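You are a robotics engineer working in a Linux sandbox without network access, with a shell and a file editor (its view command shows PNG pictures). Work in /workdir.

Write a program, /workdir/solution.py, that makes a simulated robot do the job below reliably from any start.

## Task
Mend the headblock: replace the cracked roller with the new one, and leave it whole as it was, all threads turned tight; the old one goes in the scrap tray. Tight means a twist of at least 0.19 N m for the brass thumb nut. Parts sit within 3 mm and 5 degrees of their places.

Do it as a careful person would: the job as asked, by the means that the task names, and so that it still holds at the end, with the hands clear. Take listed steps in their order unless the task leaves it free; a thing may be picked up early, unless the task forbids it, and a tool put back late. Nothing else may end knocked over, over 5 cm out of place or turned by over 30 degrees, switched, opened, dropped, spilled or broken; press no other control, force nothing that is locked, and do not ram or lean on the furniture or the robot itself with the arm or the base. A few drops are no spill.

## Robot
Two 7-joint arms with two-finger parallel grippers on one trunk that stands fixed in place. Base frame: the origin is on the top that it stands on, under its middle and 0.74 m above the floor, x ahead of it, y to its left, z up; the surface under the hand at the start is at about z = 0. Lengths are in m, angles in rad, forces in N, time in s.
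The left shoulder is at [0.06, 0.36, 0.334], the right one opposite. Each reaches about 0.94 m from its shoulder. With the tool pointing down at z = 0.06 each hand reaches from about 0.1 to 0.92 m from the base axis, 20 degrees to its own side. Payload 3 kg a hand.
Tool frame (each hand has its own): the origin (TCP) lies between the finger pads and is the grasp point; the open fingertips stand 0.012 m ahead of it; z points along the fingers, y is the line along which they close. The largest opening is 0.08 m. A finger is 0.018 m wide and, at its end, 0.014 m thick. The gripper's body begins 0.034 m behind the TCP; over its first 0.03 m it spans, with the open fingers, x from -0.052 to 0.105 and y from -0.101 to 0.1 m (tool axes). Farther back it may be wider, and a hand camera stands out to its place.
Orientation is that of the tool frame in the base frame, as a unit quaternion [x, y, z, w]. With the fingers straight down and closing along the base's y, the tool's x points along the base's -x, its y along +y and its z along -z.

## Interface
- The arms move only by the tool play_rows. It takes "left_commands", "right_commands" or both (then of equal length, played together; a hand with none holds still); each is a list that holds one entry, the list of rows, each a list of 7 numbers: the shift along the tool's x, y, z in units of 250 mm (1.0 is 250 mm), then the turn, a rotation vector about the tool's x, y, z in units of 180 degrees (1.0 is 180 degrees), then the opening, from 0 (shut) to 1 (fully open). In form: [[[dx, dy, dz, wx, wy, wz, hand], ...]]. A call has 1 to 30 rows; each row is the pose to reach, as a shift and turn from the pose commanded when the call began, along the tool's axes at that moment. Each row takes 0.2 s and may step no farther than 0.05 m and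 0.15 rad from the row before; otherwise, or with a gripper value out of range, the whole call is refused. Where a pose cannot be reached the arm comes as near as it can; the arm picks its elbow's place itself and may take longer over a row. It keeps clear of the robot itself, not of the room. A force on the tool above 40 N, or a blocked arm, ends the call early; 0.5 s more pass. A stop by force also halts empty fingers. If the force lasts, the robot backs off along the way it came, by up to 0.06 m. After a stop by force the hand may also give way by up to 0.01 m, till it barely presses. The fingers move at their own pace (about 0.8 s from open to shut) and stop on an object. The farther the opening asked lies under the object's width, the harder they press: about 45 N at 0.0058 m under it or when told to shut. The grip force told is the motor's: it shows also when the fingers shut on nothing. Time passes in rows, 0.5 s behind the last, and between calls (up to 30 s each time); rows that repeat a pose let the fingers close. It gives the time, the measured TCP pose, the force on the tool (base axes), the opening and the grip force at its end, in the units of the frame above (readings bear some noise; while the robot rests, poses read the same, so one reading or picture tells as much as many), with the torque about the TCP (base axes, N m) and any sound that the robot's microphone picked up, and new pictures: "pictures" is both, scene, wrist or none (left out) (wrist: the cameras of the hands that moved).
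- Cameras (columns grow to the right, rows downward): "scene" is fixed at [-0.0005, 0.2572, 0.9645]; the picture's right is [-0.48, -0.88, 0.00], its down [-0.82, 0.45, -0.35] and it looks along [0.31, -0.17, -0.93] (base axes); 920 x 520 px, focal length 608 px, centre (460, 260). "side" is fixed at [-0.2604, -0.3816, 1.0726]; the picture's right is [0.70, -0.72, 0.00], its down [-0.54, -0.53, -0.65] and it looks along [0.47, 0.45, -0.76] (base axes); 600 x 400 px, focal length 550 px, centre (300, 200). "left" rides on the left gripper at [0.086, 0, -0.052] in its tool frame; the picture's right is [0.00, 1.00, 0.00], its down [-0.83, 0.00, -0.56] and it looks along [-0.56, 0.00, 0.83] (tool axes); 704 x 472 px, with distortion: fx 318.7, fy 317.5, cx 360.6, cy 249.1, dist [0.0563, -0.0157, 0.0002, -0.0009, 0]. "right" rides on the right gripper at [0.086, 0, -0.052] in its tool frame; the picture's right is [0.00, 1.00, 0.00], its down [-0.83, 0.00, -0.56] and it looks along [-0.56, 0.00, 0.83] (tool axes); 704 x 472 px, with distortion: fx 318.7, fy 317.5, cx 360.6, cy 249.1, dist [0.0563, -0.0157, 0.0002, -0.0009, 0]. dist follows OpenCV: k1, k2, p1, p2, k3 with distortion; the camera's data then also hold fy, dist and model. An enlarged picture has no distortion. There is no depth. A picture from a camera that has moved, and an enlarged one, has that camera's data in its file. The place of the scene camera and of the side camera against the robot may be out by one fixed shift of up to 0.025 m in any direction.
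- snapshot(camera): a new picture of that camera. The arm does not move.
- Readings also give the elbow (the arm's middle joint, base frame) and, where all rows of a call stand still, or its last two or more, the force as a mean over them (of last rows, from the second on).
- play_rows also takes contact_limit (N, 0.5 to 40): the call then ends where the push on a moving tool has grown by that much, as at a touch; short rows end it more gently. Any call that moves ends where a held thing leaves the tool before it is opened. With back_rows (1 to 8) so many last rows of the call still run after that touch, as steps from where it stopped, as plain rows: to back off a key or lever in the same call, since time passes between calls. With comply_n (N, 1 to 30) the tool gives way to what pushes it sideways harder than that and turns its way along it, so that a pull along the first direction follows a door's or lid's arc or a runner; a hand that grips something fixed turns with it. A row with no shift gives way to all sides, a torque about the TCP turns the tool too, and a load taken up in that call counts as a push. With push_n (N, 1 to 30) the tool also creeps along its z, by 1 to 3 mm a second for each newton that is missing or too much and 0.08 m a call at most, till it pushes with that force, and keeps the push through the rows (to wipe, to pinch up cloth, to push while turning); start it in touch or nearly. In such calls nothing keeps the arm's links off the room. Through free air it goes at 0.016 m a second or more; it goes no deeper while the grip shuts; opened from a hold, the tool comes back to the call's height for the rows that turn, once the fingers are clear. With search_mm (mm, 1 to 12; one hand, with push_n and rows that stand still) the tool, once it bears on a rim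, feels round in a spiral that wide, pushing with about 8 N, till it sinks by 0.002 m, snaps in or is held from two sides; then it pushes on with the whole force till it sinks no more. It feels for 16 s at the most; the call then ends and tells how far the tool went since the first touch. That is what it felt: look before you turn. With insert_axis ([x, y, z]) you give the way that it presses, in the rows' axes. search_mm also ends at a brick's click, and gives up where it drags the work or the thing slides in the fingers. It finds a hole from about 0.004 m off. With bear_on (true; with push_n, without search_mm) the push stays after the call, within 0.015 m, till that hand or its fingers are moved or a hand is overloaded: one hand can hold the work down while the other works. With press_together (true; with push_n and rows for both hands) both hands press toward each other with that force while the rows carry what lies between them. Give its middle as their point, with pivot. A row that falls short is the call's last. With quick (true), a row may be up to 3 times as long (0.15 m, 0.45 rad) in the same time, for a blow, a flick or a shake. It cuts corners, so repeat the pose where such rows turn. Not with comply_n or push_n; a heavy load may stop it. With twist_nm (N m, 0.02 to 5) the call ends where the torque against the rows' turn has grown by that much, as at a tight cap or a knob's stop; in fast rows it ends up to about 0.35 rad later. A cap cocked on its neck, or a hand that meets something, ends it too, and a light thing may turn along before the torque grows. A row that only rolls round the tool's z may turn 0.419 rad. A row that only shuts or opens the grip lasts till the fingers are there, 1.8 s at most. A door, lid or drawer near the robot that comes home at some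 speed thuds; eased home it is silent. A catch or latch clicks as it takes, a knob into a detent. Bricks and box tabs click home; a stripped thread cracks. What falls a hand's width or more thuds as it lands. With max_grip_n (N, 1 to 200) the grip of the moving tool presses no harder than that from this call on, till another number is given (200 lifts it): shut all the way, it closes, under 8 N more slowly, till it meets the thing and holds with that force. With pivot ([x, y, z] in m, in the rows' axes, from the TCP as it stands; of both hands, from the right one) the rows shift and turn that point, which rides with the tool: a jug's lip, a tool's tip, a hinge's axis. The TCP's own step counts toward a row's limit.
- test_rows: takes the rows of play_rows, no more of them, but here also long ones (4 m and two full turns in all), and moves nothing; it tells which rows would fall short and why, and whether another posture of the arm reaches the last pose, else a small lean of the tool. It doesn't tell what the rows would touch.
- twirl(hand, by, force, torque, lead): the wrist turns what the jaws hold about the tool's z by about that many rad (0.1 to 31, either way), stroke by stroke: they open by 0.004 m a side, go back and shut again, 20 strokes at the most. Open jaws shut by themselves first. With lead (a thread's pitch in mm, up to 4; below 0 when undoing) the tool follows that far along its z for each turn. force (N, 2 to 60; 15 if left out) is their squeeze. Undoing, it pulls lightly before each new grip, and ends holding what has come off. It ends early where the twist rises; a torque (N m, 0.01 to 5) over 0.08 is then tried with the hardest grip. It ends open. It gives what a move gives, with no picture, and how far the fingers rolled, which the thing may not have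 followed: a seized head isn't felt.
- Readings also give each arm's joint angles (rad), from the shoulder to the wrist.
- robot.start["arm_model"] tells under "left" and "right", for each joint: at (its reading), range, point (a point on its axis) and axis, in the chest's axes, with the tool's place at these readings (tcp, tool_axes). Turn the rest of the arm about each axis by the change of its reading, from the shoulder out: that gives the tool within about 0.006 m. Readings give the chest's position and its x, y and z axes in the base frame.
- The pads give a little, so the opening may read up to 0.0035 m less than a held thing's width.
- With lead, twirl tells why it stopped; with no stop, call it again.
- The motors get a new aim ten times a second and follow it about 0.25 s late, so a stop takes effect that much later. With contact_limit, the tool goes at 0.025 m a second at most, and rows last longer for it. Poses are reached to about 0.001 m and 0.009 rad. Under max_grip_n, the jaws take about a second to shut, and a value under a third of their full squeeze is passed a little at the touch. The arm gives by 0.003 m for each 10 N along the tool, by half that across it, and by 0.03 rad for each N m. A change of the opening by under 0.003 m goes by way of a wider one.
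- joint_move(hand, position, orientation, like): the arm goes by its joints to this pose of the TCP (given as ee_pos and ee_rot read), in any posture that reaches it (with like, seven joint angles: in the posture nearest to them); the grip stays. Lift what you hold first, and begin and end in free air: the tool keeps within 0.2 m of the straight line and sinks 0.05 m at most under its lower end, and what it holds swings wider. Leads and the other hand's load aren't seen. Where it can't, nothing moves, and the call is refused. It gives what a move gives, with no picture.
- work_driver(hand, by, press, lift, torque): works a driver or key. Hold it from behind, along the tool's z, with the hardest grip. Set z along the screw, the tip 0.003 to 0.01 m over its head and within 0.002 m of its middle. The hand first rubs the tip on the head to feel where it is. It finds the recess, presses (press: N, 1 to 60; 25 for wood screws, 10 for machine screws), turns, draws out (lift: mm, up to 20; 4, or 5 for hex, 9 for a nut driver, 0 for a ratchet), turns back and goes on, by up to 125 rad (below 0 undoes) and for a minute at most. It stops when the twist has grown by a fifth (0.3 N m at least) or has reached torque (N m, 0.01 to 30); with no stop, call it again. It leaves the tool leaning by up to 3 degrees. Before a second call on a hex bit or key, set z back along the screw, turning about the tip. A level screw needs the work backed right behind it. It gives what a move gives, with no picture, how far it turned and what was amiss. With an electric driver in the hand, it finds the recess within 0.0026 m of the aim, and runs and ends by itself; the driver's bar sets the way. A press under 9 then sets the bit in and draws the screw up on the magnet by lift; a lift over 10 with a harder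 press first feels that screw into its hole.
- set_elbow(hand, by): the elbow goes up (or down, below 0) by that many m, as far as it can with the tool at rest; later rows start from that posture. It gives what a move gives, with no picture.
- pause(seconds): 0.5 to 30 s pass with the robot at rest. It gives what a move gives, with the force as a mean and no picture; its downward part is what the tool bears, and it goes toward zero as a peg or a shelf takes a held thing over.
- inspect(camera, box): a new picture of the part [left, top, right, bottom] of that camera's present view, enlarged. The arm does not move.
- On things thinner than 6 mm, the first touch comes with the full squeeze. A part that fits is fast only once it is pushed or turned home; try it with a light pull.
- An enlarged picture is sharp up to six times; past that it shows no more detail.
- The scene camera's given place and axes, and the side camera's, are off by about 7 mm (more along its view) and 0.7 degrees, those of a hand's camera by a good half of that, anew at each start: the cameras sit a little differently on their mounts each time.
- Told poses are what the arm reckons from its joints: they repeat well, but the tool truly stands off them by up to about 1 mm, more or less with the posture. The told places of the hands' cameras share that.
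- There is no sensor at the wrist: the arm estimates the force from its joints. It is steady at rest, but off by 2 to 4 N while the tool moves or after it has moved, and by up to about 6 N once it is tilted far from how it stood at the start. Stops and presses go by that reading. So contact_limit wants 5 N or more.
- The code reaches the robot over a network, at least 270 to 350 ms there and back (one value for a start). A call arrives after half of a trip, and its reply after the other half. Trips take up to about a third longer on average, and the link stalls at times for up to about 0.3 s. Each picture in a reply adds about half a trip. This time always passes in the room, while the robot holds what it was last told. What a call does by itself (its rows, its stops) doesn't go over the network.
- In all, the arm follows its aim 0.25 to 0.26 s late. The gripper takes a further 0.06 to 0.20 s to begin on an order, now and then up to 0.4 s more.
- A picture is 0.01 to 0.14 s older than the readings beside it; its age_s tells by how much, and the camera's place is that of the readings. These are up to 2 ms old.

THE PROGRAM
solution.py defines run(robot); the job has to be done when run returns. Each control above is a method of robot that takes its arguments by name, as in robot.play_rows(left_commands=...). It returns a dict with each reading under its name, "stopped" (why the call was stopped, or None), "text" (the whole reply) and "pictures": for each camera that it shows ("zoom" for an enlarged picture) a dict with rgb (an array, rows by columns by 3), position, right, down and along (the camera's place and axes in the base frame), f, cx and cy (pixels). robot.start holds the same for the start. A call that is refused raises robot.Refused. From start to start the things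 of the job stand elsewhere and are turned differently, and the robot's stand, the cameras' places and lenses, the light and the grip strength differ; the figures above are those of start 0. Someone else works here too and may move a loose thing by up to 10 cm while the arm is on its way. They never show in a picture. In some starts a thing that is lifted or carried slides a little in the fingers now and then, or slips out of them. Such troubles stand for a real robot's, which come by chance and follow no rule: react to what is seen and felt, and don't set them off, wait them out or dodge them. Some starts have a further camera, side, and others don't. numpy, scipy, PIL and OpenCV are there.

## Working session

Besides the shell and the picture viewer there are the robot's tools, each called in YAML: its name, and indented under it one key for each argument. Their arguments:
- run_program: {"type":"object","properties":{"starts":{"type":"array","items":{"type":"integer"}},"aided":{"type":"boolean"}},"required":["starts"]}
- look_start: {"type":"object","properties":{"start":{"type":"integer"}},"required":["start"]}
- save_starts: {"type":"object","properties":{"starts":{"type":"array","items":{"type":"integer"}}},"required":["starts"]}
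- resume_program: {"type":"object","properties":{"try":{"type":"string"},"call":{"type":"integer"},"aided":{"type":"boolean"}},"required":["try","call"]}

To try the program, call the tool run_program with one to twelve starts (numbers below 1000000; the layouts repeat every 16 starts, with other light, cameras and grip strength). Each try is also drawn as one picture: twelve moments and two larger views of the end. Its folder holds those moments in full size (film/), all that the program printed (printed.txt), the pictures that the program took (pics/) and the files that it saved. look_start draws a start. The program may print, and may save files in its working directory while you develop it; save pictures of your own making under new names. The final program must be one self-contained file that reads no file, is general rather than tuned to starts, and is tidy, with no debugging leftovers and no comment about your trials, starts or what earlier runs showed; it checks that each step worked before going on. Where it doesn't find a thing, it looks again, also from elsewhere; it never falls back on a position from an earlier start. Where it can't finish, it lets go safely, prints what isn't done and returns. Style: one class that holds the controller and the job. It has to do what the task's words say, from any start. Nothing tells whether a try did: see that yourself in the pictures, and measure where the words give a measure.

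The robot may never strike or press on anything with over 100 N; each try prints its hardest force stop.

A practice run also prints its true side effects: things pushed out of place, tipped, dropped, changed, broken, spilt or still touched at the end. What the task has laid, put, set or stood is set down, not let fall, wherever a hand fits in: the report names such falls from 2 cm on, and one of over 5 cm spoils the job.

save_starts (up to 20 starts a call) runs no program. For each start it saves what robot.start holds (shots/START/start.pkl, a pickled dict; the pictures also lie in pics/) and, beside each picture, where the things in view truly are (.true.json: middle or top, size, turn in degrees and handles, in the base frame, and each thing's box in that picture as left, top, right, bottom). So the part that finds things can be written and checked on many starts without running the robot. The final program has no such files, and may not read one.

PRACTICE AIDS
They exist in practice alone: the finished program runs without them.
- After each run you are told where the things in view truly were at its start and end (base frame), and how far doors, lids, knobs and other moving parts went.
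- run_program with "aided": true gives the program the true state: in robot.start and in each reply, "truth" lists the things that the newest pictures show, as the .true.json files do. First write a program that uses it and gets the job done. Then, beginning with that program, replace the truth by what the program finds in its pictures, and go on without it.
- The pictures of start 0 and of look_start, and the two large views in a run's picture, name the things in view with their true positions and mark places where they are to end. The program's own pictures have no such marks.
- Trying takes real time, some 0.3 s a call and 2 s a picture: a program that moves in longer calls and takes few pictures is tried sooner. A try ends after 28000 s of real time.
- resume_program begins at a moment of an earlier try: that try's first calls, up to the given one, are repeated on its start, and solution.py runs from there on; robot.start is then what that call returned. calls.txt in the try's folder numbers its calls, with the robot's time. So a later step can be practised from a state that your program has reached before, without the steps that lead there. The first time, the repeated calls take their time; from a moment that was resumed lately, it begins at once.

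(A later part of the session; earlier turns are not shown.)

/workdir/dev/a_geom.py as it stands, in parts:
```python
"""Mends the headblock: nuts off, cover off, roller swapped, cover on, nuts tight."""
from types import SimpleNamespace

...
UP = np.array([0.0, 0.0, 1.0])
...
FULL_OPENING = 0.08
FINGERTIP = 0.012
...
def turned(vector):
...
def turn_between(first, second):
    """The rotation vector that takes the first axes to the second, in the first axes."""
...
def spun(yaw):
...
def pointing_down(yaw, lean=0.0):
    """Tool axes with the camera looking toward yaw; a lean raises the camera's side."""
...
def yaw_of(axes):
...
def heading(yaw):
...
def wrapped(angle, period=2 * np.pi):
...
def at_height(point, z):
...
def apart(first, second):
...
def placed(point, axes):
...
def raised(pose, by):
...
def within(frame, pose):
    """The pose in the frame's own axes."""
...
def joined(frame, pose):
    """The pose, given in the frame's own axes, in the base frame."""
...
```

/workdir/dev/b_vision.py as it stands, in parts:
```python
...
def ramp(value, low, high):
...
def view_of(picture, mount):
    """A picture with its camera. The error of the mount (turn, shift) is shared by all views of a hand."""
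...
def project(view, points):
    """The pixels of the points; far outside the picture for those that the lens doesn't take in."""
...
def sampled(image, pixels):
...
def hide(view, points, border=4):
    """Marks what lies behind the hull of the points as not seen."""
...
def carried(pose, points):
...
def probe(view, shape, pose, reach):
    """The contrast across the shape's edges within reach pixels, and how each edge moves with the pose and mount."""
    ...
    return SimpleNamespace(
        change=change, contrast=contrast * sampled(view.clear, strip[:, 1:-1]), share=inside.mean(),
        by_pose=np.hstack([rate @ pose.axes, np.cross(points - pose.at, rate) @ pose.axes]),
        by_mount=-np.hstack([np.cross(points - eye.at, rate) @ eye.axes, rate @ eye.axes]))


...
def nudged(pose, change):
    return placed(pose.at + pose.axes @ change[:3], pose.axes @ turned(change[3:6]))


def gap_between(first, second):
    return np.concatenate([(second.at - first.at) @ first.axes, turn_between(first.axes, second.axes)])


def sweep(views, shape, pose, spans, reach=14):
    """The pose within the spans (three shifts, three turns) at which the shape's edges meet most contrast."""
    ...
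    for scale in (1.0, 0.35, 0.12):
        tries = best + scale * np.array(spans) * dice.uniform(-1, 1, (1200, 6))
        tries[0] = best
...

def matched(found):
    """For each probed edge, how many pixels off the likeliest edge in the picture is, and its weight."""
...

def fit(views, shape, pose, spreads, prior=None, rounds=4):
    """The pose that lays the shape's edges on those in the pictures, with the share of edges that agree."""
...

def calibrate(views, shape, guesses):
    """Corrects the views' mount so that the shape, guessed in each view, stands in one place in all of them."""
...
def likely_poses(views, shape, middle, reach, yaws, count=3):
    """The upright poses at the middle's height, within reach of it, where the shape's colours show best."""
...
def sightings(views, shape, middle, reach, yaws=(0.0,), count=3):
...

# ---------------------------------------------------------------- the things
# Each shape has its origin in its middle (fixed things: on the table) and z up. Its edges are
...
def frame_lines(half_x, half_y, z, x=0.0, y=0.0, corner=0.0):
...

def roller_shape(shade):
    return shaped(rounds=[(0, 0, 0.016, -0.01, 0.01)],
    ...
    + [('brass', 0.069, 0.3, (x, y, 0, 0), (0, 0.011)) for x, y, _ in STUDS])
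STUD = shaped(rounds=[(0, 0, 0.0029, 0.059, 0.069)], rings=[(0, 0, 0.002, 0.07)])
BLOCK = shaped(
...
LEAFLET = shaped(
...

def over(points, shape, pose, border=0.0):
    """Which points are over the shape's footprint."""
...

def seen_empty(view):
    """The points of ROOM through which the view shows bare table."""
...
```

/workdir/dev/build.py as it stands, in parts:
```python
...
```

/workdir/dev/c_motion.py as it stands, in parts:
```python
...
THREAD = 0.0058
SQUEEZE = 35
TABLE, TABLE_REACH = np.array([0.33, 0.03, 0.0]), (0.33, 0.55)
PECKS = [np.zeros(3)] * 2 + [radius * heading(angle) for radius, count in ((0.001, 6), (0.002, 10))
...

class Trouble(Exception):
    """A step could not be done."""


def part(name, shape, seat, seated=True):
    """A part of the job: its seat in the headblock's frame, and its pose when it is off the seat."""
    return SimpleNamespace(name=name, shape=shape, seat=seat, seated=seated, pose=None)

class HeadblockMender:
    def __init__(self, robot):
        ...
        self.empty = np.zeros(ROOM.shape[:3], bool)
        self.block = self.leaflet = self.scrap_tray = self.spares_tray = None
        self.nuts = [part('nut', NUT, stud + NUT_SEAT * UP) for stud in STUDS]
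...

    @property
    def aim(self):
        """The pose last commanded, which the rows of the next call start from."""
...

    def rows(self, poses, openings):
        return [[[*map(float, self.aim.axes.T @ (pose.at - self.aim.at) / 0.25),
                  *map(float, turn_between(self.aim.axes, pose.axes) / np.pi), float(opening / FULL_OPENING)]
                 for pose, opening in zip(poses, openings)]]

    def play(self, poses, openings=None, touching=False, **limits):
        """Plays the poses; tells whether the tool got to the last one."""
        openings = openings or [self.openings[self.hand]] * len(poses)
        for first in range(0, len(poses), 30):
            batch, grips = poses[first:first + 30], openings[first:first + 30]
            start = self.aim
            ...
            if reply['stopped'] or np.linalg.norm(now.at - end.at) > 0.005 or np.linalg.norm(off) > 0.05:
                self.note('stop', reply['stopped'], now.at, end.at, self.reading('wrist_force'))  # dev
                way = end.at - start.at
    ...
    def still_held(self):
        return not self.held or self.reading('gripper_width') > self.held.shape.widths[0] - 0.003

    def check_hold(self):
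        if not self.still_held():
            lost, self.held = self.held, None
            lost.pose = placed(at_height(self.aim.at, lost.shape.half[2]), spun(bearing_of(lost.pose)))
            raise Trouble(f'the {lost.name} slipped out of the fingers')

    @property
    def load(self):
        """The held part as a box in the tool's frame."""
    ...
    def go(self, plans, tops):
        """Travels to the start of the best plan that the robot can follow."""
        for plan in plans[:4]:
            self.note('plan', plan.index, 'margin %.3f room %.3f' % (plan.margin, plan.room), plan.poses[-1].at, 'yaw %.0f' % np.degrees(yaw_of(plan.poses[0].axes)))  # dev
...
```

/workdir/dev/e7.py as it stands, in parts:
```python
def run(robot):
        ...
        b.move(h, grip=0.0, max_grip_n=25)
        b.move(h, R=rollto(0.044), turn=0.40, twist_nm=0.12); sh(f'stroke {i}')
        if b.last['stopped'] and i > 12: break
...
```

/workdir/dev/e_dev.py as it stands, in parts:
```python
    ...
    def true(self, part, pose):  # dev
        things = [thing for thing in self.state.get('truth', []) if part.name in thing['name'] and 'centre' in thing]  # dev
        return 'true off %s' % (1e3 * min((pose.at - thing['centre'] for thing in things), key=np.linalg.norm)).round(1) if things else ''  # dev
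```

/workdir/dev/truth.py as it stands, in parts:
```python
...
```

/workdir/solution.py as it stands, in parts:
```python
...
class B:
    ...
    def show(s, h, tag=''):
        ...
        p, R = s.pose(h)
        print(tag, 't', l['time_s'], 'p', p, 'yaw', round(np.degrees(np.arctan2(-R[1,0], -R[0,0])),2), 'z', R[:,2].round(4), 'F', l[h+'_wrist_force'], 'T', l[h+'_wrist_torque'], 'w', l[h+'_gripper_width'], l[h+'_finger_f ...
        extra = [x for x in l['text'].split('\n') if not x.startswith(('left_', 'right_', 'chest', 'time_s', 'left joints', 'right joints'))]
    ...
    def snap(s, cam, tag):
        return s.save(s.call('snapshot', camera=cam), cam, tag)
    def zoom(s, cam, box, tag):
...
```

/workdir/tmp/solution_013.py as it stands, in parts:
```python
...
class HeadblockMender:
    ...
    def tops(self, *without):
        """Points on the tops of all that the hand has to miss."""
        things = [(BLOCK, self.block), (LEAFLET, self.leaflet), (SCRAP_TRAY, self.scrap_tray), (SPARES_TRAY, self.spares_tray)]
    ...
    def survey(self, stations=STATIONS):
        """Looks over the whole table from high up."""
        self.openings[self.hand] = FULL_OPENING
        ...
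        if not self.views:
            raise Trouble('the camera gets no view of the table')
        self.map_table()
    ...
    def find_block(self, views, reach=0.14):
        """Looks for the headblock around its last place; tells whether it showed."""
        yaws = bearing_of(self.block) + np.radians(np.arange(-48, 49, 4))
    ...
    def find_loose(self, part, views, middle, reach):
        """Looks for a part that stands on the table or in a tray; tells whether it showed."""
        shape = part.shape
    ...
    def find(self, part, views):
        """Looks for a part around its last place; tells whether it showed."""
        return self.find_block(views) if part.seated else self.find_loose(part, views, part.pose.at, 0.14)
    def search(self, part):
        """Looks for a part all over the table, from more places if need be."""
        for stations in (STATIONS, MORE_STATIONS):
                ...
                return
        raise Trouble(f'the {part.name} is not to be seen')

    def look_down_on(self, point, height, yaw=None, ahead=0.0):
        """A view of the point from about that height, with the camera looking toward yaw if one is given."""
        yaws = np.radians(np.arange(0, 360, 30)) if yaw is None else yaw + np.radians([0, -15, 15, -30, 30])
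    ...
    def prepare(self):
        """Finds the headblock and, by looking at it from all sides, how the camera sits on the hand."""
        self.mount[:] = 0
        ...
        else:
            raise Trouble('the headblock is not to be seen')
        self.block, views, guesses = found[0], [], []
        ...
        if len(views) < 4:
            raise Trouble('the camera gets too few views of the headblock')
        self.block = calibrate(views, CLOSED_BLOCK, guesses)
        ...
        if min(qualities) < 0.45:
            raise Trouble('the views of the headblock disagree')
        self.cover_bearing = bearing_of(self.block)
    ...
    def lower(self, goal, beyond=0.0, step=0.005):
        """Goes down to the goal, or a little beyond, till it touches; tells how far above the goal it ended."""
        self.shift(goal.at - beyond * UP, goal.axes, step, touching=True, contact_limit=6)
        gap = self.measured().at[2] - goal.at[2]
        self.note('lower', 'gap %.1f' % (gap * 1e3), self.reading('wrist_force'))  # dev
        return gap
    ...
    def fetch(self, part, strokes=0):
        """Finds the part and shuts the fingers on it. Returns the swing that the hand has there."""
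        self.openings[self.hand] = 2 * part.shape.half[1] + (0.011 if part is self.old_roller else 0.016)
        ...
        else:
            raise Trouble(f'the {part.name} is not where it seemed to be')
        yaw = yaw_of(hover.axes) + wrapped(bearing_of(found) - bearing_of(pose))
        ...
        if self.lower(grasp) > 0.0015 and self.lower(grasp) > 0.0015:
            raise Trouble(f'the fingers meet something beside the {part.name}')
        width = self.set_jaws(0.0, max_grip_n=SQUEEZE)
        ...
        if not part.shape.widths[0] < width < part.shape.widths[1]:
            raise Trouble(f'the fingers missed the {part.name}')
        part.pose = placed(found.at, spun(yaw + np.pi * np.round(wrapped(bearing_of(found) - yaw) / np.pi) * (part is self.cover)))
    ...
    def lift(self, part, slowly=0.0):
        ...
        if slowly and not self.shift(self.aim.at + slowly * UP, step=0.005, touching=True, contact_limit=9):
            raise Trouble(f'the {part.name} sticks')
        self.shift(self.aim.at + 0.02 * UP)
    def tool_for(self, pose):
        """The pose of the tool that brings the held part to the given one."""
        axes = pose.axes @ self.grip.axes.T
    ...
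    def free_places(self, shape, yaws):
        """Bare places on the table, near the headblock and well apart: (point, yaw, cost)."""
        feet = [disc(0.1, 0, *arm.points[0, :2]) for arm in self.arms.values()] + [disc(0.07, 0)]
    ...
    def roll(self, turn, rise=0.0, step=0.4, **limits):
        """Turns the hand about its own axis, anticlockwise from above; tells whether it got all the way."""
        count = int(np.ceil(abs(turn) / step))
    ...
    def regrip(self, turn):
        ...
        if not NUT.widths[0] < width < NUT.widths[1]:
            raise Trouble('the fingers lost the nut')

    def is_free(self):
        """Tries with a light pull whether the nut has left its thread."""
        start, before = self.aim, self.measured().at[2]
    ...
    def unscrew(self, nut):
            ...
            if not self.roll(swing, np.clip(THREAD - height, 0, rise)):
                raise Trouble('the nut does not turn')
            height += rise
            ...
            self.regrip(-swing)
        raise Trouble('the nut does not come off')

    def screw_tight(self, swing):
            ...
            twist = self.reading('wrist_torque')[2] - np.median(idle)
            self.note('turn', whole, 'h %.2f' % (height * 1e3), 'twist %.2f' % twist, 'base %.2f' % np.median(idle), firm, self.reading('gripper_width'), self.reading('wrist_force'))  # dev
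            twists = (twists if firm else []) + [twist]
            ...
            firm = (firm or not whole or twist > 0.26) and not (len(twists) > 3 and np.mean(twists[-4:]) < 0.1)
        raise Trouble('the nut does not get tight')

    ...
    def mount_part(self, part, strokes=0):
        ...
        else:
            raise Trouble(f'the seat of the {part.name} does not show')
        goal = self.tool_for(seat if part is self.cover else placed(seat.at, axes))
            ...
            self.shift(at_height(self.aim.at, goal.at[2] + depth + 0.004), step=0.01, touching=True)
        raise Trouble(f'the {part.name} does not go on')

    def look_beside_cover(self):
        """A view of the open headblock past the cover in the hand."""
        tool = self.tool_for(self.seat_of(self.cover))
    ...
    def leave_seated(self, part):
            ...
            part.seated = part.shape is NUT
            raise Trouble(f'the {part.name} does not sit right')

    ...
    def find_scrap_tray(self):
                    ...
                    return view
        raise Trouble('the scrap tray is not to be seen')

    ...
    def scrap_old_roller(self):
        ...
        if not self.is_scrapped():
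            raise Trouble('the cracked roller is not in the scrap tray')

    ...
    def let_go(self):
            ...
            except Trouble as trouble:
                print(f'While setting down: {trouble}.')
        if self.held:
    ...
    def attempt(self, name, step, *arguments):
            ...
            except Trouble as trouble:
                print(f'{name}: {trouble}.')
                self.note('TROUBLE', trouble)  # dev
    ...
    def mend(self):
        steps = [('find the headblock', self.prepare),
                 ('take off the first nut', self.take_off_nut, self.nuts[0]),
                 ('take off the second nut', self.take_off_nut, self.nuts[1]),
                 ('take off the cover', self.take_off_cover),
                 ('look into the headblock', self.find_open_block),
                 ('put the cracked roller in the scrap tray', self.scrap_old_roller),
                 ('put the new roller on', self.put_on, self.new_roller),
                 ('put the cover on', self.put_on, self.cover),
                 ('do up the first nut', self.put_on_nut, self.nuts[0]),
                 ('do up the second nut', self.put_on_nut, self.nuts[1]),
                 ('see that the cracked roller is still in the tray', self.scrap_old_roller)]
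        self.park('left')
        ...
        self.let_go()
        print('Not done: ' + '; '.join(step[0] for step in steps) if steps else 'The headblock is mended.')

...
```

```bash
cd /workdir; mkdir -p dev/old; cp dev/[a-f]_*.py dev/old/; python3 - <<'EOF'
import re
p='/workdir/dev/b_vision.py'; s=open(p).read()
def rep(a,b):
    global s
    assert s.count(a)==1,(a,s.count(a)); s=s.replace(a,b)
rep("by_pose=np.hstack([rate @ pose.axes, np.cross(points - pose.at, rate) @ pose.axes]),","by_pose=np.hstack([rate, np.cross(points - pose.at, rate)]),")
rep("return placed(pose.at + pose.axes @ change[:3], pose.axes @ turned(change[3:6]))","return placed(pose.at + change[:3], turned(change[3:]) @ pose.axes)")
rep("return np.concatenate([(second.at - first.at) @ first.axes, turn_between(first.axes, second.axes)])","return np.concatenate([second.at - first.at, first.axes @ turn_between(first.axes, second.axes)])")
a=s.index("def fit("); b=s.index("def calibrate(")
s=s[:a]+'''def fit(views, shape, pose, spreads, frame=np.eye(3), rounds=4):
    """The pose that lays the shape's edges on those in the pictures, with the share of edges that agree.
    The spreads tell how far it may stray: three shifts and three turns along the frame's axes."""
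    basis = np.kron(np.eye(2), frame) * spreads
    away, quality = np.zeros(6), 0.0
    for _ in range(rounds):
        probes = [found for found in (probe(view, shape, pose, 4) for view in views) if found]
        if not probes:
            break
        offsets, firm = np.hstack([matched(found) for found in probes])
        rates, step = np.vstack([found.by_pose for found in probes]) @ basis, np.zeros(6)
        for _ in range(5):
            weights = firm / (1 + ((offsets - rates @ step) / 0.6) ** 2) ** 2
            step = np.linalg.solve(rates.T * weights @ rates + np.eye(6), rates.T * weights @ offsets - away)
        away, pose = away + step, nudged(pose, basis @ step)
        quality = np.sum((np.abs(offsets - rates @ step) < 1) * ramp(firm, 0.2, 0.5)) / max(len(firm), 30)
    return SimpleNamespace(at=pose.at, axes=pose.axes, quality=quality)


def refined(views, shape, pose, span, rise=0.0002, turn=0.0, tilt=0.0):
    """The pose near the given one that suits the edges best."""
    near = sweep(views, shape, pose, (span, span, rise, tilt, tilt, turn), reach=18)
    return fit(views, shape, near, (0.003, 0.003, rise, tilt, tilt, turn))


'''+s[b:]
rep("share=inside.mean(),\n        by_pose","\n        by_pose")
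s=s.replace("strip[:, 1:-1]), \n","strip[:, 1:-1]),\n")
a=s.index("# ---------------------------------------------------------------- the things")
s=s[:a]+'''def tumbled(views, shape, middle, reach):
    """Like sightings, for a part that may lie at any height and in any attitude."""
    spots = [spot for height in np.arange(0, 0.075, 0.008)
             for spot in likely_poses(views, shape.blob, at_height(middle, shape.half[2] + height), reach, shape.yaws)]
    chosen = []
    for score, pose in sorted(spots, key=lambda spot: -spot[0]):
        if all(np.linalg.norm(pose.at - other.at) > 0.02 for _, other in chosen):
            chosen.append((score, pose))
    found, turn = [], 0.05 * (len(shape.yaws) > 1)
    for score, spot in chosen[:5]:
        poses = [refined(views, shape, placed(spot.at, spot.axes @ turned(tilt)), 0.006, 0.007, turn, shape.wobble)
                 for tilt in shape.tilts]
        poses = sorted(poses, key=lambda pose: -pose.quality)[:3]
        pose = max((refined(views, shape, pose, 0.002, 0.002, turn / 3, shape.wobble / 3) for pose in poses),
                   key=lambda pose: pose.quality)
        pose.colour, pose.merit = score, min(score, 0.6) / 0.6 * pose.quality
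        found.append(pose)
    return sorted(found, key=lambda pose: -pose.merit)


'''+s[a:]
a=s.index("def roller_shape("); b=s.index("STUD = shaped(")
s=s[:a]+'''def round_part(shade, radius, half_height, steepest, **more):
    tilts = [tilt * heading(way) for tilt in np.arange(0, steepest + 0.1, np.pi / 6)
             for way in np.linspace(0, 2 * np.pi, max(1, round(12 * np.sin(tilt))), endpoint=False)]
    blob = shaped(colours=[(shade, 0.0, 1, POINT, (0, 0.75 * radius)), (shade, 0.0, -1, POINT, (1.6 * radius, 2.1 * radius))])
    return shaped(tops=disc(radius, half_height), half=(radius, radius, half_height),
                  blob=blob, yaws=(0.0,), tilts=tilts, wobble=0.27, **more)


def roller_shape(shade):
    return round_part(
        shade, 0.016, 0.01, np.pi / 2, widths=(0.028, 0.034), rounds=[(0, 0, 0.016, -0.01, 0.01)],
        rings=[(0, 0, radius, z) for radius in (0.003, 0.007) for z in (-0.0102, 0.0102)],
        colours=[('brass', 0.01, 0.6, POINT, (0.003, 0.0065)), ('brass', 0.01, -0.6, POINT, (0.01, 0.016)),
                 (shade, 0.01, 0.6, POINT, (0.009, 0.014)), (shade, 0.0, -0.4, POINT, (0.03, 0.04))])


def closed_block(nuts):
    """The headblock with its cover on, and with the given nuts: the middle of each, or None where it is off."""
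    on = [nut for nut in nuts if nut is not None]
    off = [stud for stud, nut in zip(STUDS, nuts) if nut is None]
    return shaped(
        0.004, lines=frame_lines(0.094, 0.025, 0.058), skirts=frame_lines(0.094, 0.025, 0.047)[:2],
        rounds=[(x, y, 0.01325, z - 0.003, z + 0.007) for x, y, z in on] + [(x, y, 0.0029, 0.059, 0.069) for x, y, _ in off],
        rings=[(x, y, 0.00315, z + 0.007) for x, y, z in on] + [(x, y, 0.002, 0.07) for x, y, _ in off],
        colours=[('cream', 0.058, 1 - 0.25 * len(on), (0, 0, 0.085 - 0.015 * len(on), 0.016), (0, 0.003)),
                 ('cream', 0.058, -0.5, (0, 0, 0.085, 0.016), (0.02, 0.032))]
        + [('brass', z + 0.004, 0.3, (x, y, 0, 0), (0, 0.011)) for x, y, z in on])


POINT = (0, 0, 0, 0)
TRAY_FLOOR = 0.004
STUDS = np.array([[0.078, 0.0, 0.0], [-0.078, 0.0, 0.0]])
SPINDLE = np.array([0.036, -0.012, 0.0])
NUT_SEAT, COVER_SEAT, ROLLER_SEAT = 0.065, 0.0525, 0.034
NUT = round_part(
    'brass', 0.0135, 0.007, np.pi, widths=(0.0225, 0.0285),
    rounds=[(0, 0, 0.01325, -0.003, 0.007)], rings=[(0, 0, 0.00315, z) for z in (-0.007, 0.007)],
    colours=[('brass', 0.004, 1, POINT, (0.005, 0.012)), ('brass', 0.004, -1, POINT, (0.02, 0.028))])
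NEW_ROLLER, OLD_ROLLER = roller_shape('dark'), roller_shape('brown')
COVER = shaped(
    0.004, lines=frame_lines(0.094, 0.025, 0.0055), skirts=frame_lines(0.094, 0.025, -0.0055)[:2],
    rings=[(x, y, 0.0038, 0.0055) for x, y, _ in STUDS],
    colours=[('cream', 0.0055, 1, (0, 0, 0.085, 0.016), (0, 0.003)), ('cream', 0.0055, -1, (0, 0, 0.085, 0.016), (0.02, 0.032))],
    tops=slab(0.094, 0.025, 0.0055), half=(0.094, 0.025, 0.0055), widths=(0.046, 0.053), wobble=0.07,
    yaws=np.radians(np.arange(0, 180, 5)), tilts=[(x, y, 0) for x in (-0.25, 0, 0.25) for y in np.linspace(-0.39, 0.39, 7)])
COVER.blob = COVER
'''+s[b:]
s+='''

def tilt_of(pose):
    return np.arccos(np.clip(pose.axes[2, 2], -1, 1))
''' if False else ''
rep("def over(points","def tilt_of(pose):\n    return np.arccos(np.clip(pose.axes[2, 2], -1, 1))\n\n\ndef over(points")
open(p,'w').write(s)

p='/workdir/dev/c_motion.py'; s=open(p).read()
a=s.index("    def rows("); b=s.index("    def play(")
s=s[:a]+'''    def rows(self, poses, openings):
        rows, last = [], np.zeros(3)
        for pose, opening in zip(poses, openings):
            turn = turn_between(self.aim.axes, pose.axes)
            the_long_way = turn * (1 - 2 * np.pi / max(np.linalg.norm(turn), 1e-6))
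            last = turn if np.linalg.norm(turn - last) < np.pi else the_long_way
            rows.append([*((pose.at - self.aim.at) @ self.aim.axes / 0.25), *(last / np.pi), opening / FULL_OPENING])
        return [np.array(rows).tolist()]

'''+s[b:]
open(p,'w').write(s)
EOF
cat > tmp/t1.py <<'EOF'
exec(open('/workdir/dev/lib.py').read())
import re
def states(d):
    out=[]
    with open(d+'/states.pkl','rb') as f:
        while True:
            try: out.append(pickle.load(f))
            except EOFError: return out
S=states('/workdir/runs/013_start5'); st=S[-1]; print(len(S), st['grip'], st['mount'])
v=mk('/workdir/runs/013_start5/pics/092_right.png',st['mount'])
tool=placed(st['state']['right_ee_pos'],Rotation.from_quat(st['state']['right_ee_rot']).as_matrix())
for side in (-1,1): hide(v,carried(tool,finger_corners(0.0242,side)))
best=[]
t=time.time()
for dz in np.arange(-0.002,0.013,0.002):
  for ry in (-0.2,0,0.2):
    g=st['grip']; p=joined(tool,placed(g.at+[0,0,dz],turned([0,ry,0])@g.axes))
    f=fit([v],NUT,p,(0.0005,0.0002,0.003,0.002,0.05,0.0),tool.axes)
    d=gap_between(joined(tool,g),f); best.append((f.quality,dz,ry,d[:3]@tool.axes*1e3,d[3:]@tool.axes*57.3,f))
print(time.time()-t)
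best.sort(key=lambda b:-b[0])
for b in best[:8]: print(b[:5])
sheet([draw(v,[(NUT,best[0][5])],size=500)],1)
EOF
python3 tmp/t1.py
```

```text
13 namespace(at=array([0.0004, 0.    , 0.0078]), axes=array([[-1.,  0.,  0.],
       [-0.,  1.,  0.],
       [ 0.,  0., -1.]])) [ 0.0003  0.0078 -0.0073 -0.0015  0.0025  0.0017]
0.09632301330566406
(np.float64(0.9917355371900827), np.float64(0.006), 0, array([0.3186, 0.1421, 6.1211]), array([0.0106, 0.0054, 0.    ]))
(np.float64(0.9829930567079119), np.float64(0.008), 0, array([0.2992, 0.1478, 6.1386]), array([ 0.0122, -0.0147,  0.0001]))
(np.float64(0.3526425531580428), np.float64(0.004), -0.2, array([0.1744, 0.0605, 4.9168]), array([ 0.0042, -9.5622, -0.0005]))
(np.float64(0.3033887762678125), np.float64(0.006), -0.2, array([-0.1439,  0.0877,  5.7538]), array([  0.0028, -10.9901,  -0.0003]))
(np.float64(0.2836247217064061), np.float64(0.008), 0.2, array([0.0426, 0.0759, 7.6658]), array([ 0.0045, 10.3524,  0.0005]))
(np.float64(0.2704684598105294), np.float64(0.012), -0.2, array([ 0.1123,  0.0159, 12.9115]), array([  0.0013, -10.8732,  -0.0001]))
(np.float64(0.263891258853532), np.float64(-0.002), 0.2, array([-0.0304, -0.0023, -1.6978]), array([ 0.0005, 10.2348,  0.    ]))
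(np.float64(0.23971329090622187), np.float64(0.002), -0.2, array([0.0525, 0.0308, 2.503 ]), array([  0.0019, -12.3118,  -0.0002]))
```

View /workdir/tmp/a.png

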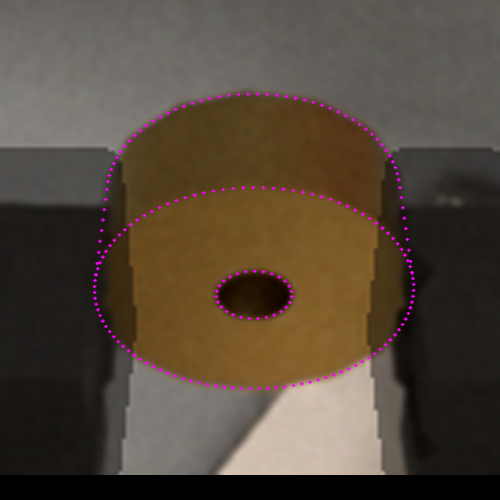

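```bash
cd /workdir; python3 - <<'EOF'
p='/workdir/dev/b_vision.py'; s=open(p).read()
def rep(a,b):
    global s
    assert s.count(a)==1,(a,s.count(a)); s=s.replace(a,b)
rep("def sweep(views, shape, pose, spans, reach=14):","def sweep(views, shape, pose, spans, frame=np.eye(3), reach=18):")
rep("tries = best + scale * np.array(spans) * dice.uniform(-1, 1, (1200, 6))","tries = best + scale * dice.uniform(-1, 1, (1200, 6)) * spans @ np.kron(np.eye(2), frame.T)")
rep("(span, span, rise, tilt, tilt, turn), reach=18)","(span, span, rise, tilt, tilt, turn))")
rep('''def calibrate(''','''def in_fingers(view, shape, tool, grip):
    """The pose of a held part, which may have slid along the fingers or tipped between them since it had that grip."""
    spreads, spans = (0.0006, 0.0003, 0.003, 0.002, 0.04, 0.002), (0.001, 0, 0.003, 0, 0.6 * shape.wobble, 0)
    best = fit([view], shape, joined(tool, grip), spreads, tool.axes)
    for tip in shape.wobble * np.array([0, -1, 1, -2, 2]):
        for slide in (0, 0.005, 0.01, -0.005) if best.quality < 0.75 else ():
            guess = joined(tool, placed(grip.at + (0, 0, slide), turned([0, tip, 0]) @ grip.axes))
            found = fit([view], shape, sweep([view], shape, guess, spans, tool.axes), spreads, tool.axes)
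            best = found if found.quality > best.quality + 0.03 else best
    return best


def calibrate(''')
open(p,'w').write(s)

p='/workdir/dev/c_motion.py'; s=open(p).read()
rep('''    """A part of the job: its seat in the headblock's frame, and its pose when it is off the seat."""
    return SimpleNamespace(name=name, shape=shape, seat=seat, seated=seated, pose=None)''',
'''    """A part of the job. On its seat (in the headblock's frame) it may stand proud; off it, it has a pose or is lost."""
    return SimpleNamespace(name=name, shape=shape, seat=seat, seated=seated, proud=0.0, pose=None, lost=False)''')
a=s.index("    def check_hold("); b=s.index("    @property\n    def load")
s=s[:a]+'''    def check_hold(self):
        if not self.still_held():
            part, self.held = self.held, None
            part.lost = not part.seated
            part.pose = placed(at_height(self.aim.at, part.shape.half[2]), spun(bearing_of(part.pose)))
            raise Trouble(f'the {part.name} slipped out of the fingers')

'''+s[b:]
rep("SQUEEZE = 35\n","SQUEEZE, UNDOING_SQUEEZE = 38, 48\n")
open(p,'w').write(s)
EOF
cat > dev/d_job.py <<'EOF'
    # ------------------------------------------------------------ what stands where

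    def seat_of(self, part):
        bearing = bearing_of(self.block)
        if part is self.cover:
            bearing = self.cover_bearing + wrapped(bearing - self.cover_bearing, np.pi)
        return placed(carried(self.block, part.seat + part.proud * UP), spun(bearing))

    def pose_of(self, part):
        return self.seat_of(part) if part.seated else part.pose

    def floor_at(self, point):
        trays = ((SCRAP_TRAY, self.scrap_tray), (SPARES_TRAY, self.spares_tray))
        return TRAY_FLOOR * any(pose and over(point, shape, pose) for shape, pose in trays)

    def stands_well(self, part):
        """Whether a loose part stands upright on the table or in a tray."""
        bottom = part.pose.at[2] - part.shape.half[2]
        return tilt_of(part.pose) < 0.12 and abs(bottom - self.floor_at(part.pose.at)) < 0.0035

    def tops(self, *without):
        """Points on the tops of all that the hand has to miss."""
        things = [(BLOCK, self.block), (LEAFLET, self.leaflet), (SCRAP_TRAY, self.scrap_tray), (SPARES_TRAY, self.spares_tray)]
        things += [(part.shape, self.pose_of(part)) for part in self.parts if self.block and part is not self.held]
        things = [(shape, pose) for shape, pose in things if pose]
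        levels = np.cumprod(~self.empty, axis=2).sum(2)
        others = (ROOM[:, :, 0] + 0.015 * levels[..., None] * UP)[levels > 0]
        for shape, pose in things:
            others = others[~over(others, shape, pose, 0.02)]
        skipped = [self.pose_of(part).at for part in without]
        return np.vstack([others] + [carried(pose, shape.tops) for shape, pose in things
                                     if not any(np.array_equal(pose.at, at) for at in skipped)])

    # ------------------------------------------------------------ looking

    def look(self):
        """A view from the working hand. It also brings up to date how a held part sits in the fingers."""
        view = view_of(self.call('snapshot', camera=self.hand)['pictures'][self.hand], self.mount)
        self.shot = getattr(self, 'shot', 0) + 1; self.note('look', self.shot, self.measured().at)  # dev
        self.record()  # dev
        tool = self.measured()
        for side in (-1, 1):
            hide(view, carried(tool, finger_corners(self.reading('gripper_width'), side)))
        self.check_hold()
        if self.held:
            found = in_fingers(view, self.held.shape, tool, self.grip)
            self.note('grip', self.held.name, 'q %.2f' % found.quality, np.kron(np.eye(2), tool.axes.T) @ gap_between(joined(tool, self.grip), found) * [1e3, 1e3, 1e3, 57, 57, 57], 'w', self.reading('gripper_width'), self.true(self.held, found))  # dev
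            if found.quality > 0.45:
                self.grip = within(tool, found)
            hide(view, carried(joined(tool, self.grip), corners_of(self.held.shape)))
        self.empty |= seen_empty(view)
        return view

    def look_down_on(self, point, height, yaw=None, ahead=0.0):
        """A view of the point from about that height, with the camera looking toward yaw if one is given."""
        yaws = np.radians(np.arange(0, 360, 30)) if yaw is None else yaw + np.radians([0, -15, 15, -30, 30])
        wanted = yaw_of(self.aim.axes) if yaw is None else yaw
        choices = [(turn, lift) for turn in yaws for lift in (0, 0.04, 0.09)]
        poses = [[placed(at_height(point, height + lift) + ahead * heading(turn), pointing_down(turn))] for turn, lift in choices]
        costs = [0.005 * abs(wrapped(turn - wanted)) + 0.1 * lift for turn, lift in choices]
        tops = self.tops()
        self.go(self.plans(poses, costs, tops, FULL_OPENING), tops)
        return self.look()

    def look_around(self, point):
        """Views of the point from two or more sides."""
        views, first = [], yaw_of(self.aim.axes)
        self.openings[self.hand] = FULL_OPENING
        for turn in np.radians([0, 80, -80, 180]):
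            if len(views) < 3:
                with suppress(Trouble):
                    views.append(self.look_down_on(point, 0.16, first + turn))
        return views

    def believable(self, found, shape, least):
        """The good sightings, leaving out what is only printed on the leaflet."""
        self.note('sight', [name for name, value in globals().items() if value is shape], *['| %s c%.2f q%.2f t%.0f' % (pose.at, pose.colour, pose.quality, np.degrees(tilt_of(pose))) for pose in found])  # dev
        return [pose for pose in found if pose.merit > least
                and (shape is LEAFLET or not self.leaflet or not over(pose.at, LEAFLET, self.leaflet))]

    def sight(self, views, shape, middle, reach, yaws=(0.0,), least=0.3):
        return self.believable(sightings(views, shape, middle, reach, yaws), shape, least)

    def survey(self, stations=STATIONS):
        """Looks over the whole table from high up."""
        self.openings[self.hand] = FULL_OPENING
        self.shift(at_height(self.aim.at, max(self.aim.at[2], 0.2 if self.leaflet else 0.38)))
        tops, self.views = self.tops(), []
        self.empty[:] = False
        for point, yaw, lean in stations:
            pose = placed(point, pointing_down(np.radians(yaw), np.radians(lean)))
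            plans = self.plans([[pose]], [0], tops, FULL_OPENING)
            if plans and self.travel(plans[0], tops):
                self.views.append(self.look())
        if not self.views:
            raise Trouble('the camera gets no view of the table')
        self.map_table()

    def map_table(self):
        half_turn = np.radians(np.arange(0, 180, 8))
        for name, shape, yaws in (('leaflet', LEAFLET, np.radians(np.arange(-160, -19, 4))),
                                  ('scrap_tray', SCRAP_TRAY, half_turn), ('spares_tray', SPARES_TRAY, half_turn)):
            found = [pose for pose in self.sight(self.views, shape, TABLE, TABLE_REACH, yaws, 0.15) if pose.colour > 0.65]
            if found:
                setattr(self, name, found[0])

    def block_shape(self):
        if not self.cover.seated:
            return BLOCK
        return closed_block([nut.seat + nut.proud * UP if nut.seated else None for nut in self.nuts])

    def find_block(self, views, reach=0.14):
        """Looks for the headblock around its last place; tells whether it showed."""
        shape, yaws = self.block_shape(), bearing_of(self.block) + np.radians(np.arange(-48, 49, 4))
        found = self.sight(views, shape, self.block.at, reach, yaws if self.cover.seated else np.append(yaws, yaws + np.pi), 0.12)
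        found = max(found + [refined(views, shape, self.block, 0.003, turn=0.02)], key=lambda pose: pose.quality)
        self.note('block', 'q %.2f' % found.quality, found.at, (found.at - self.block.at) * 1e3, 'turn %.2f' % np.degrees(wrapped(bearing_of(found) - bearing_of(self.block))), self.true(SimpleNamespace(name='headblock'), found))  # dev
        if found.quality > 0.35:
            self.block = placed(at_height(found.at, 0), found.axes)
        return found.quality > 0.35

    def unclaimed(self, part, found):
        """The sightings that are not those of another part."""
        others = [self.pose_of(other) for other in self.parts if other is not part and other.shape is part.shape and not other.lost]
        return [pose for pose in found if all(np.linalg.norm(pose.at - other.at) > 0.012 for other in others)]

    def place_at(self, part, pose):
        """Notes where a part lies; of its two like ends, each stays the one that it was."""
        turn = wrapped(bearing_of(pose) - bearing_of(part.pose)) if part.pose else 0.0
        part.pose = placed(pose.at, pose.axes @ spun(np.pi * (abs(turn) > np.pi / 2)))

    def find_upright(self, part, views, middle, reach):
        """Looks for a part that stands on the table or in a tray; tells whether it showed."""
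        shape = part.shape
        found = self.unclaimed(part, self.sight(views, shape, at_height(middle, shape.half[2] + 0.002), reach, shape.yaws))
        if not found:
            return False
        best = min((pose for pose in found if pose.merit > 0.7 * found[0].merit), key=lambda pose: apart(pose.at, middle))
        best = placed(at_height(best.at, self.floor_at(best.at) + shape.half[2]), best.axes)
        self.place_at(part, refined(views, shape, best, 0.003, turn=0.02 * (shape is COVER)))
        return True

    def find_fallen(self, part, views, middle, reach):
        """Looks for a part that may lie anyhow; tells whether it showed."""
        found = self.unclaimed(part, self.believable(tumbled(views, part.shape, middle, reach), part.shape, 0.4))
        if found:
            self.place_at(part, found[0])
            if part.shape.rounds and part.shape is not NUT and tilt_of(part.pose) > np.pi / 2:
                part.pose.axes = part.pose.axes @ turned([np.pi, 0, 0])
        return bool(found)

    def measure(self, part, views, span):
        """The part's pose, fitted afresh near its last one."""
        level = part.seated or self.stands_well(part)
        rise = 0.006 if part.seated and part.shape is NUT else 0.001 if level else 0.002
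        return refined(views, part.shape, self.pose_of(part), span, rise, 0.015 * (part is self.cover), 0 if level else 0.03)

    def find(self, part, views):
        """Looks for a part around its last place; tells whether it showed."""
        if part.seated:
            return self.find_block(views)
        if self.stands_well(part):
            return self.find_upright(part, views, part.pose.at, 0.14)
        return self.measure(part, views, 0.003).quality > 0.45

    def search(self, part):
        """Looks for a part all over the table, from more places if need be."""
        for stations in (STATIONS, MORE_STATIONS):
            self.survey(stations)
            block_shows = self.find_block(self.views, 0.25)
            if block_shows if part.seated else self.find_upright(part, self.views, TABLE, TABLE_REACH):
                return
            if not part.seated and self.find_fallen(part, self.views, TABLE, TABLE_REACH):
                return
        raise Trouble(f'the {part.name} is not to be seen')

    def prepare(self):
        """Finds the headblock and, by looking at it from all sides, how the camera sits on the hand."""
        self.mount[:] = 0
        shape = self.block_shape()
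        for stations in (STATIONS, MORE_STATIONS):
            self.survey(stations)
            found = self.sight(self.views, shape, TABLE, TABLE_REACH, np.radians(np.arange(0, 180, 6)), 0.1)
            found = [pose for pose in found if pose.colour > 0.6]
            if found:
                break
        else:
            raise Trouble('the headblock is not to be seen')
        self.block, views, guesses = found[0], [], []
        front = wrapped(bearing_of(self.block) + np.pi / 2, np.pi)
        for turn, height, ahead in CALIBRATION_STATIONS:
            with suppress(Trouble):
                view = self.look_down_on(self.block.at, height, front + np.radians(turn), ahead)
                yaws = bearing_of(self.block) + np.radians(np.arange(-32, 33, 4))
                for pose in self.sight([view], shape, self.block.at, 0.13, yaws, 0.2)[:1]:
                    self.block = placed(at_height(pose.at, 0), pose.axes)
                    views.append(view)
                    guesses.append(self.block)
        if len(views) < 4:
            raise Trouble('the camera gets too few views of the headblock')
        self.block = calibrate(views, shape, guesses)
        qualities = [fit([view], shape, self.block, np.zeros(6), rounds=1).quality for view in views]
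        self.note('mount', np.degrees(self.mount[:3]), self.mount[3:] * 1e3, np.array(qualities), self.block.at)  # dev
        if min(qualities) < 0.45:
            raise Trouble('the views of the headblock disagree')
        self.cover_bearing = bearing_of(self.block)
        self.map_table()
        if not self.find_upright(self.new_roller, self.views, TABLE, TABLE_REACH):
            self.search(self.new_roller)

    # ------------------------------------------------------------ taking and putting down

    def lower(self, goal, beyond=0.0, step=0.005):
        """Goes down to the goal, or a little beyond, till it touches; tells how far above the goal it ended."""
        self.shift(goal.at - beyond * UP, goal.axes, step, touching=True, contact_limit=6)
        gap = self.measured().at[2] - goal.at[2]
        self.note('lower', 'gap %.1f' % (gap * 1e3), 'off', ((self.measured().at - goal.at)[:2] * 1e3).round(1), self.reading('wrist_force'))  # dev
        return gap

    def grasp_pose(self, part, pose, yaw):
        """Where the tool holds the part well, with the fingertips short of what the part lies on."""
        half = part.shape.half[2]
        above = half if tilt_of(pose) < 0.5 else 0.004
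        return placed(pose.at + max(above + 0.0005, FINGERTIP + 0.002 - depth_of(part.shape, pose.axes)) * UP, pointing_down(yaw))

    def yaws_for(self, part, pose, on_seat):
        """The yaws of the hand at which its fingers fit around the part; the top of a tipped one is to face the camera."""
        if part is self.cover:
            return bearing_of(pose) + np.array([0, np.pi])
        if part.shape is not NUT and on_seat:
            return bearing_of(self.block) + np.radians([55, 62, 70, 235, 242, 250])
        tilt, away = tilt_of(pose), np.arctan2(-pose.axes[1, 2], -pose.axes[0, 2])
        if 0.2 < tilt < np.pi - 0.2:
            either_way = tilt < 0.4 or part.shape is not NUT and tilt > 1.3
            return away + np.radians([0, -8, 8] + [180, 172, 188] * int(either_way))
        return np.radians(np.arange(0, 360, 22.5))

    def approach(self, poses, part, height, strokes=0):
        """Travels to that height over one of the poses. With strokes (1: undoing, -1: doing up) the hand
        is given the widest swing that there is room for. Returns the pose and that swing."""
        tops, opening = self.tops(*([] if part is self.held else [part])), 2 * part.shape.half[1] + 0.012
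        if strokes:
            tops = tops[~over(tops, BLOCK, self.block)]
        ranked = []
        for eighths in (6, 5, 4, 3, 2, 1) if strokes else (0,):
            turns = strokes * np.arange(1, 2 * eighths + 1) * np.pi / 8
            sequences = [[raised(pose, height), raised(pose, 0.03), pose] + [placed(pose.at, spun(turn) @ pose.axes) for turn in turns]
                         for pose in poses]
            costs = [0.001 * abs(wrapped(yaw_of(pose.axes) - yaw_of(self.aim.axes))) + 0.002 * (6 - eighths) for pose in poses]
            plans = self.plans(sequences, costs, tops, opening)
            for plan in plans:
                plan.swing = eighths * np.pi / 4
            ranked = sorted(ranked + plans[:2 if strokes else 6], key=lambda plan: -plan.score)
            if len(ranked) > 3 and min(ranked[0].margin, ranked[0].room) > 0.012:
                break
        plan = self.go(ranked, self.tops())
        return plan.poses[2], plan.swing

    def close_in(self, part, strokes):
        """Brings the open hand just over the part, wherever it is now. Returns its pose and the hand's swing there."""
        for _ in range(4):
            planned = self.pose_of(part)
            self.openings[self.hand] = 2 * part.shape.half[1] + (0.011 if part is self.old_roller and part.seated else 0.016)
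            grasps = [self.grasp_pose(part, planned, yaw) for yaw in self.yaws_for(part, planned, part.seated)]
            grasp, swing = self.approach(grasps, part, 0.12, strokes)
            views = [self.look()]
            if not self.find(part, views):
                self.search(part)
                continue
            pose = self.pose_of(part)
            turn = wrapped(bearing_of(pose) - bearing_of(planned)) * (part.seated or part is self.cover)
            if apart(pose.at, planned.at) > 0.012 or abs(turn) > 0.15:
                continue
            hover = raised(self.grasp_pose(part, pose, yaw_of(grasp.axes) + turn), 0.04)
            self.shift(hover.at, hover.axes)
            views.append(self.look())
            found = self.measure(part, views, 0.002)
            self.note('fetch', part.name, 'q %.2f' % found.quality, found.at, (found.at - pose.at) * 1e3, self.true(part, found))  # dev
            if fit(views[1:], part.shape, found, np.zeros(6), rounds=1).quality > 0.35 and found.quality > 0.45:
                return found, swing
        part.pose, part.seated, part.lost = self.pose_of(part), False, True
        raise Trouble(f'the {part.name} is not where it seemed to be')

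    def fetch(self, part, strokes=0):
        """Finds the part and shuts the fingers on it. Returns the swing that the hand has there."""
        found, swing = self.close_in(part, strokes)
        yaw = yaw_of(self.aim.axes)
        if part is self.cover:
            yaw += wrapped(bearing_of(found) - yaw, np.pi)
        grasp = self.grasp_pose(part, found, yaw)
        self.shift(grasp.at + 0.022 * UP, grasp.axes)
        if self.lower(grasp) > 0.0018 and self.lower(grasp) > 0.0018:
            raise Trouble(f'the fingers meet something beside the {part.name}')
        width = self.set_jaws(0.0, max_grip_n=UNDOING_SQUEEZE if strokes > 0 else SQUEEZE)
        self.note('width', width, self.reading('finger_force'), self.reading('wrist_force'))  # dev
        if not part.shape.widths[0] < width < part.shape.widths[1]:
            raise Trouble(f'the fingers missed the {part.name}')
        tipped = np.arctan2(found.axes[:, 2] @ heading(yaw), found.axes[2, 2])
        other_end = part is self.cover and abs(wrapped(bearing_of(found) - yaw)) > np.pi / 2
        part.pose = placed(found.at, spun(yaw) @ turned([0, tipped, 0]) @ spun(np.pi * other_end))
        self.held, self.grip = part, within(placed(self.measured().at, grasp.axes), part.pose)
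        self.grip.at[1] = 0.0
        return swing

    def lift(self):
        """Takes the held part up, slowly and feeling, as it may be on a pin."""
        part, start = self.held, self.aim.at
        was_seated, part.seated = part.seated, False
        if not any(self.shift(start + 0.028 * UP, step=0.005, touching=True, contact_limit=9) for _ in range(2)):
            self.lower(placed(start, self.aim.axes))
            self.release()
            part.seated = was_seated
            raise Trouble(f'the {part.name} sticks')

    def tool_for(self, pose):
        """The pose of the tool that brings the held part to the given one."""
        axes = pose.axes @ self.grip.axes.T
        return placed(pose.at - axes @ self.grip.at, axes)

    def resting(self, point, yaw, lean):
        """The pose of the tool at which the held part touches down on the point, as upright as the hand can lean it."""
        shape, top = self.held.shape, self.grip.axes[:, 2]
        righting = wrapped(np.arctan2(top[0], -top[2]) - 0.35, 2 * np.pi if shape is NUT else np.pi) + 0.35
        axes = pointing_down(yaw, np.clip(righting + lean, -0.3, 0.75)) @ self.grip.axes
        tool = self.tool_for(placed(point + depth_of(shape, axes) * UP, axes))
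        tips = carried(tool, [(x, 0, FINGERTIP) for x in (-0.009, 0.009)])
        return raised(tool, max(point[2] + 0.0005 - tips[:, 2].min(), 0))

    def release(self, by=0.012):
        part, self.held = self.held, None
        pose = joined(self.measured(), self.grip)
        part.pose, part.lost = placed(pose.at, spun(bearing_of(pose))), tilt_of(pose) > 0.5
        self.set_jaws(min(2 * part.shape.half[1] + by, FULL_OPENING))

    def free_places(self, shape, yaws):
        """Bare places on the table, near the headblock and well apart: (point, yaw, cost)."""
        feet = [disc(0.1, 0, *arm.points[0, :2]) for arm in self.arms.values()] + [disc(0.07, 0)]
        tree = cKDTree(np.vstack([self.tops()] + feet)[:, :2])
        points = ROOM[12:50:2, 16:96:2, 0].reshape(-1, 3)
        points = points[np.all([apart(points, arm.points[0]) > 0.1 for arm in self.arms.values()], axis=0)]
        spine = np.linspace(-1, 1, 7) * (shape.half[0] - shape.half[1])
        places = []
        for yaw in yaws:
            room = tree.query((points[:, None] + np.outer(spine, heading(yaw)))[..., :2])[0].min(1) - shape.half[1]
            costs = 0.03 * apart(points, self.block.at) + 0.5 * np.maximum(0.045 - room, 0) + np.where(room < 0.015, np.inf, 0)
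            for _ in range(8):
                best = costs.argmin()
                if np.isfinite(costs[best]):
                    places.append((points[best], yaw, costs[best]))
                costs = np.where(apart(points, points[best]) < 0.05, np.inf, costs)
        return places

    def put_down(self, places, costs, shade):
        """Sets the held part down at the best of the places (point, yaw, lean), if the ground there shows that shade.
        Tells whether it did; a place that is not free is noted as taken."""
        shape, tops = self.held.shape, self.tops()
        rests = [self.resting(*place) for place in places]
        costs = [cost + 0.001 * abs(wrapped(place[1] - yaw_of(self.aim.axes))) for place, cost in zip(places, costs)]
        plans = self.plans([[raised(rest, 0.04), raised(rest, 0.004)] for rest in rests], costs, tops, 2 * shape.half[1] + 0.012)
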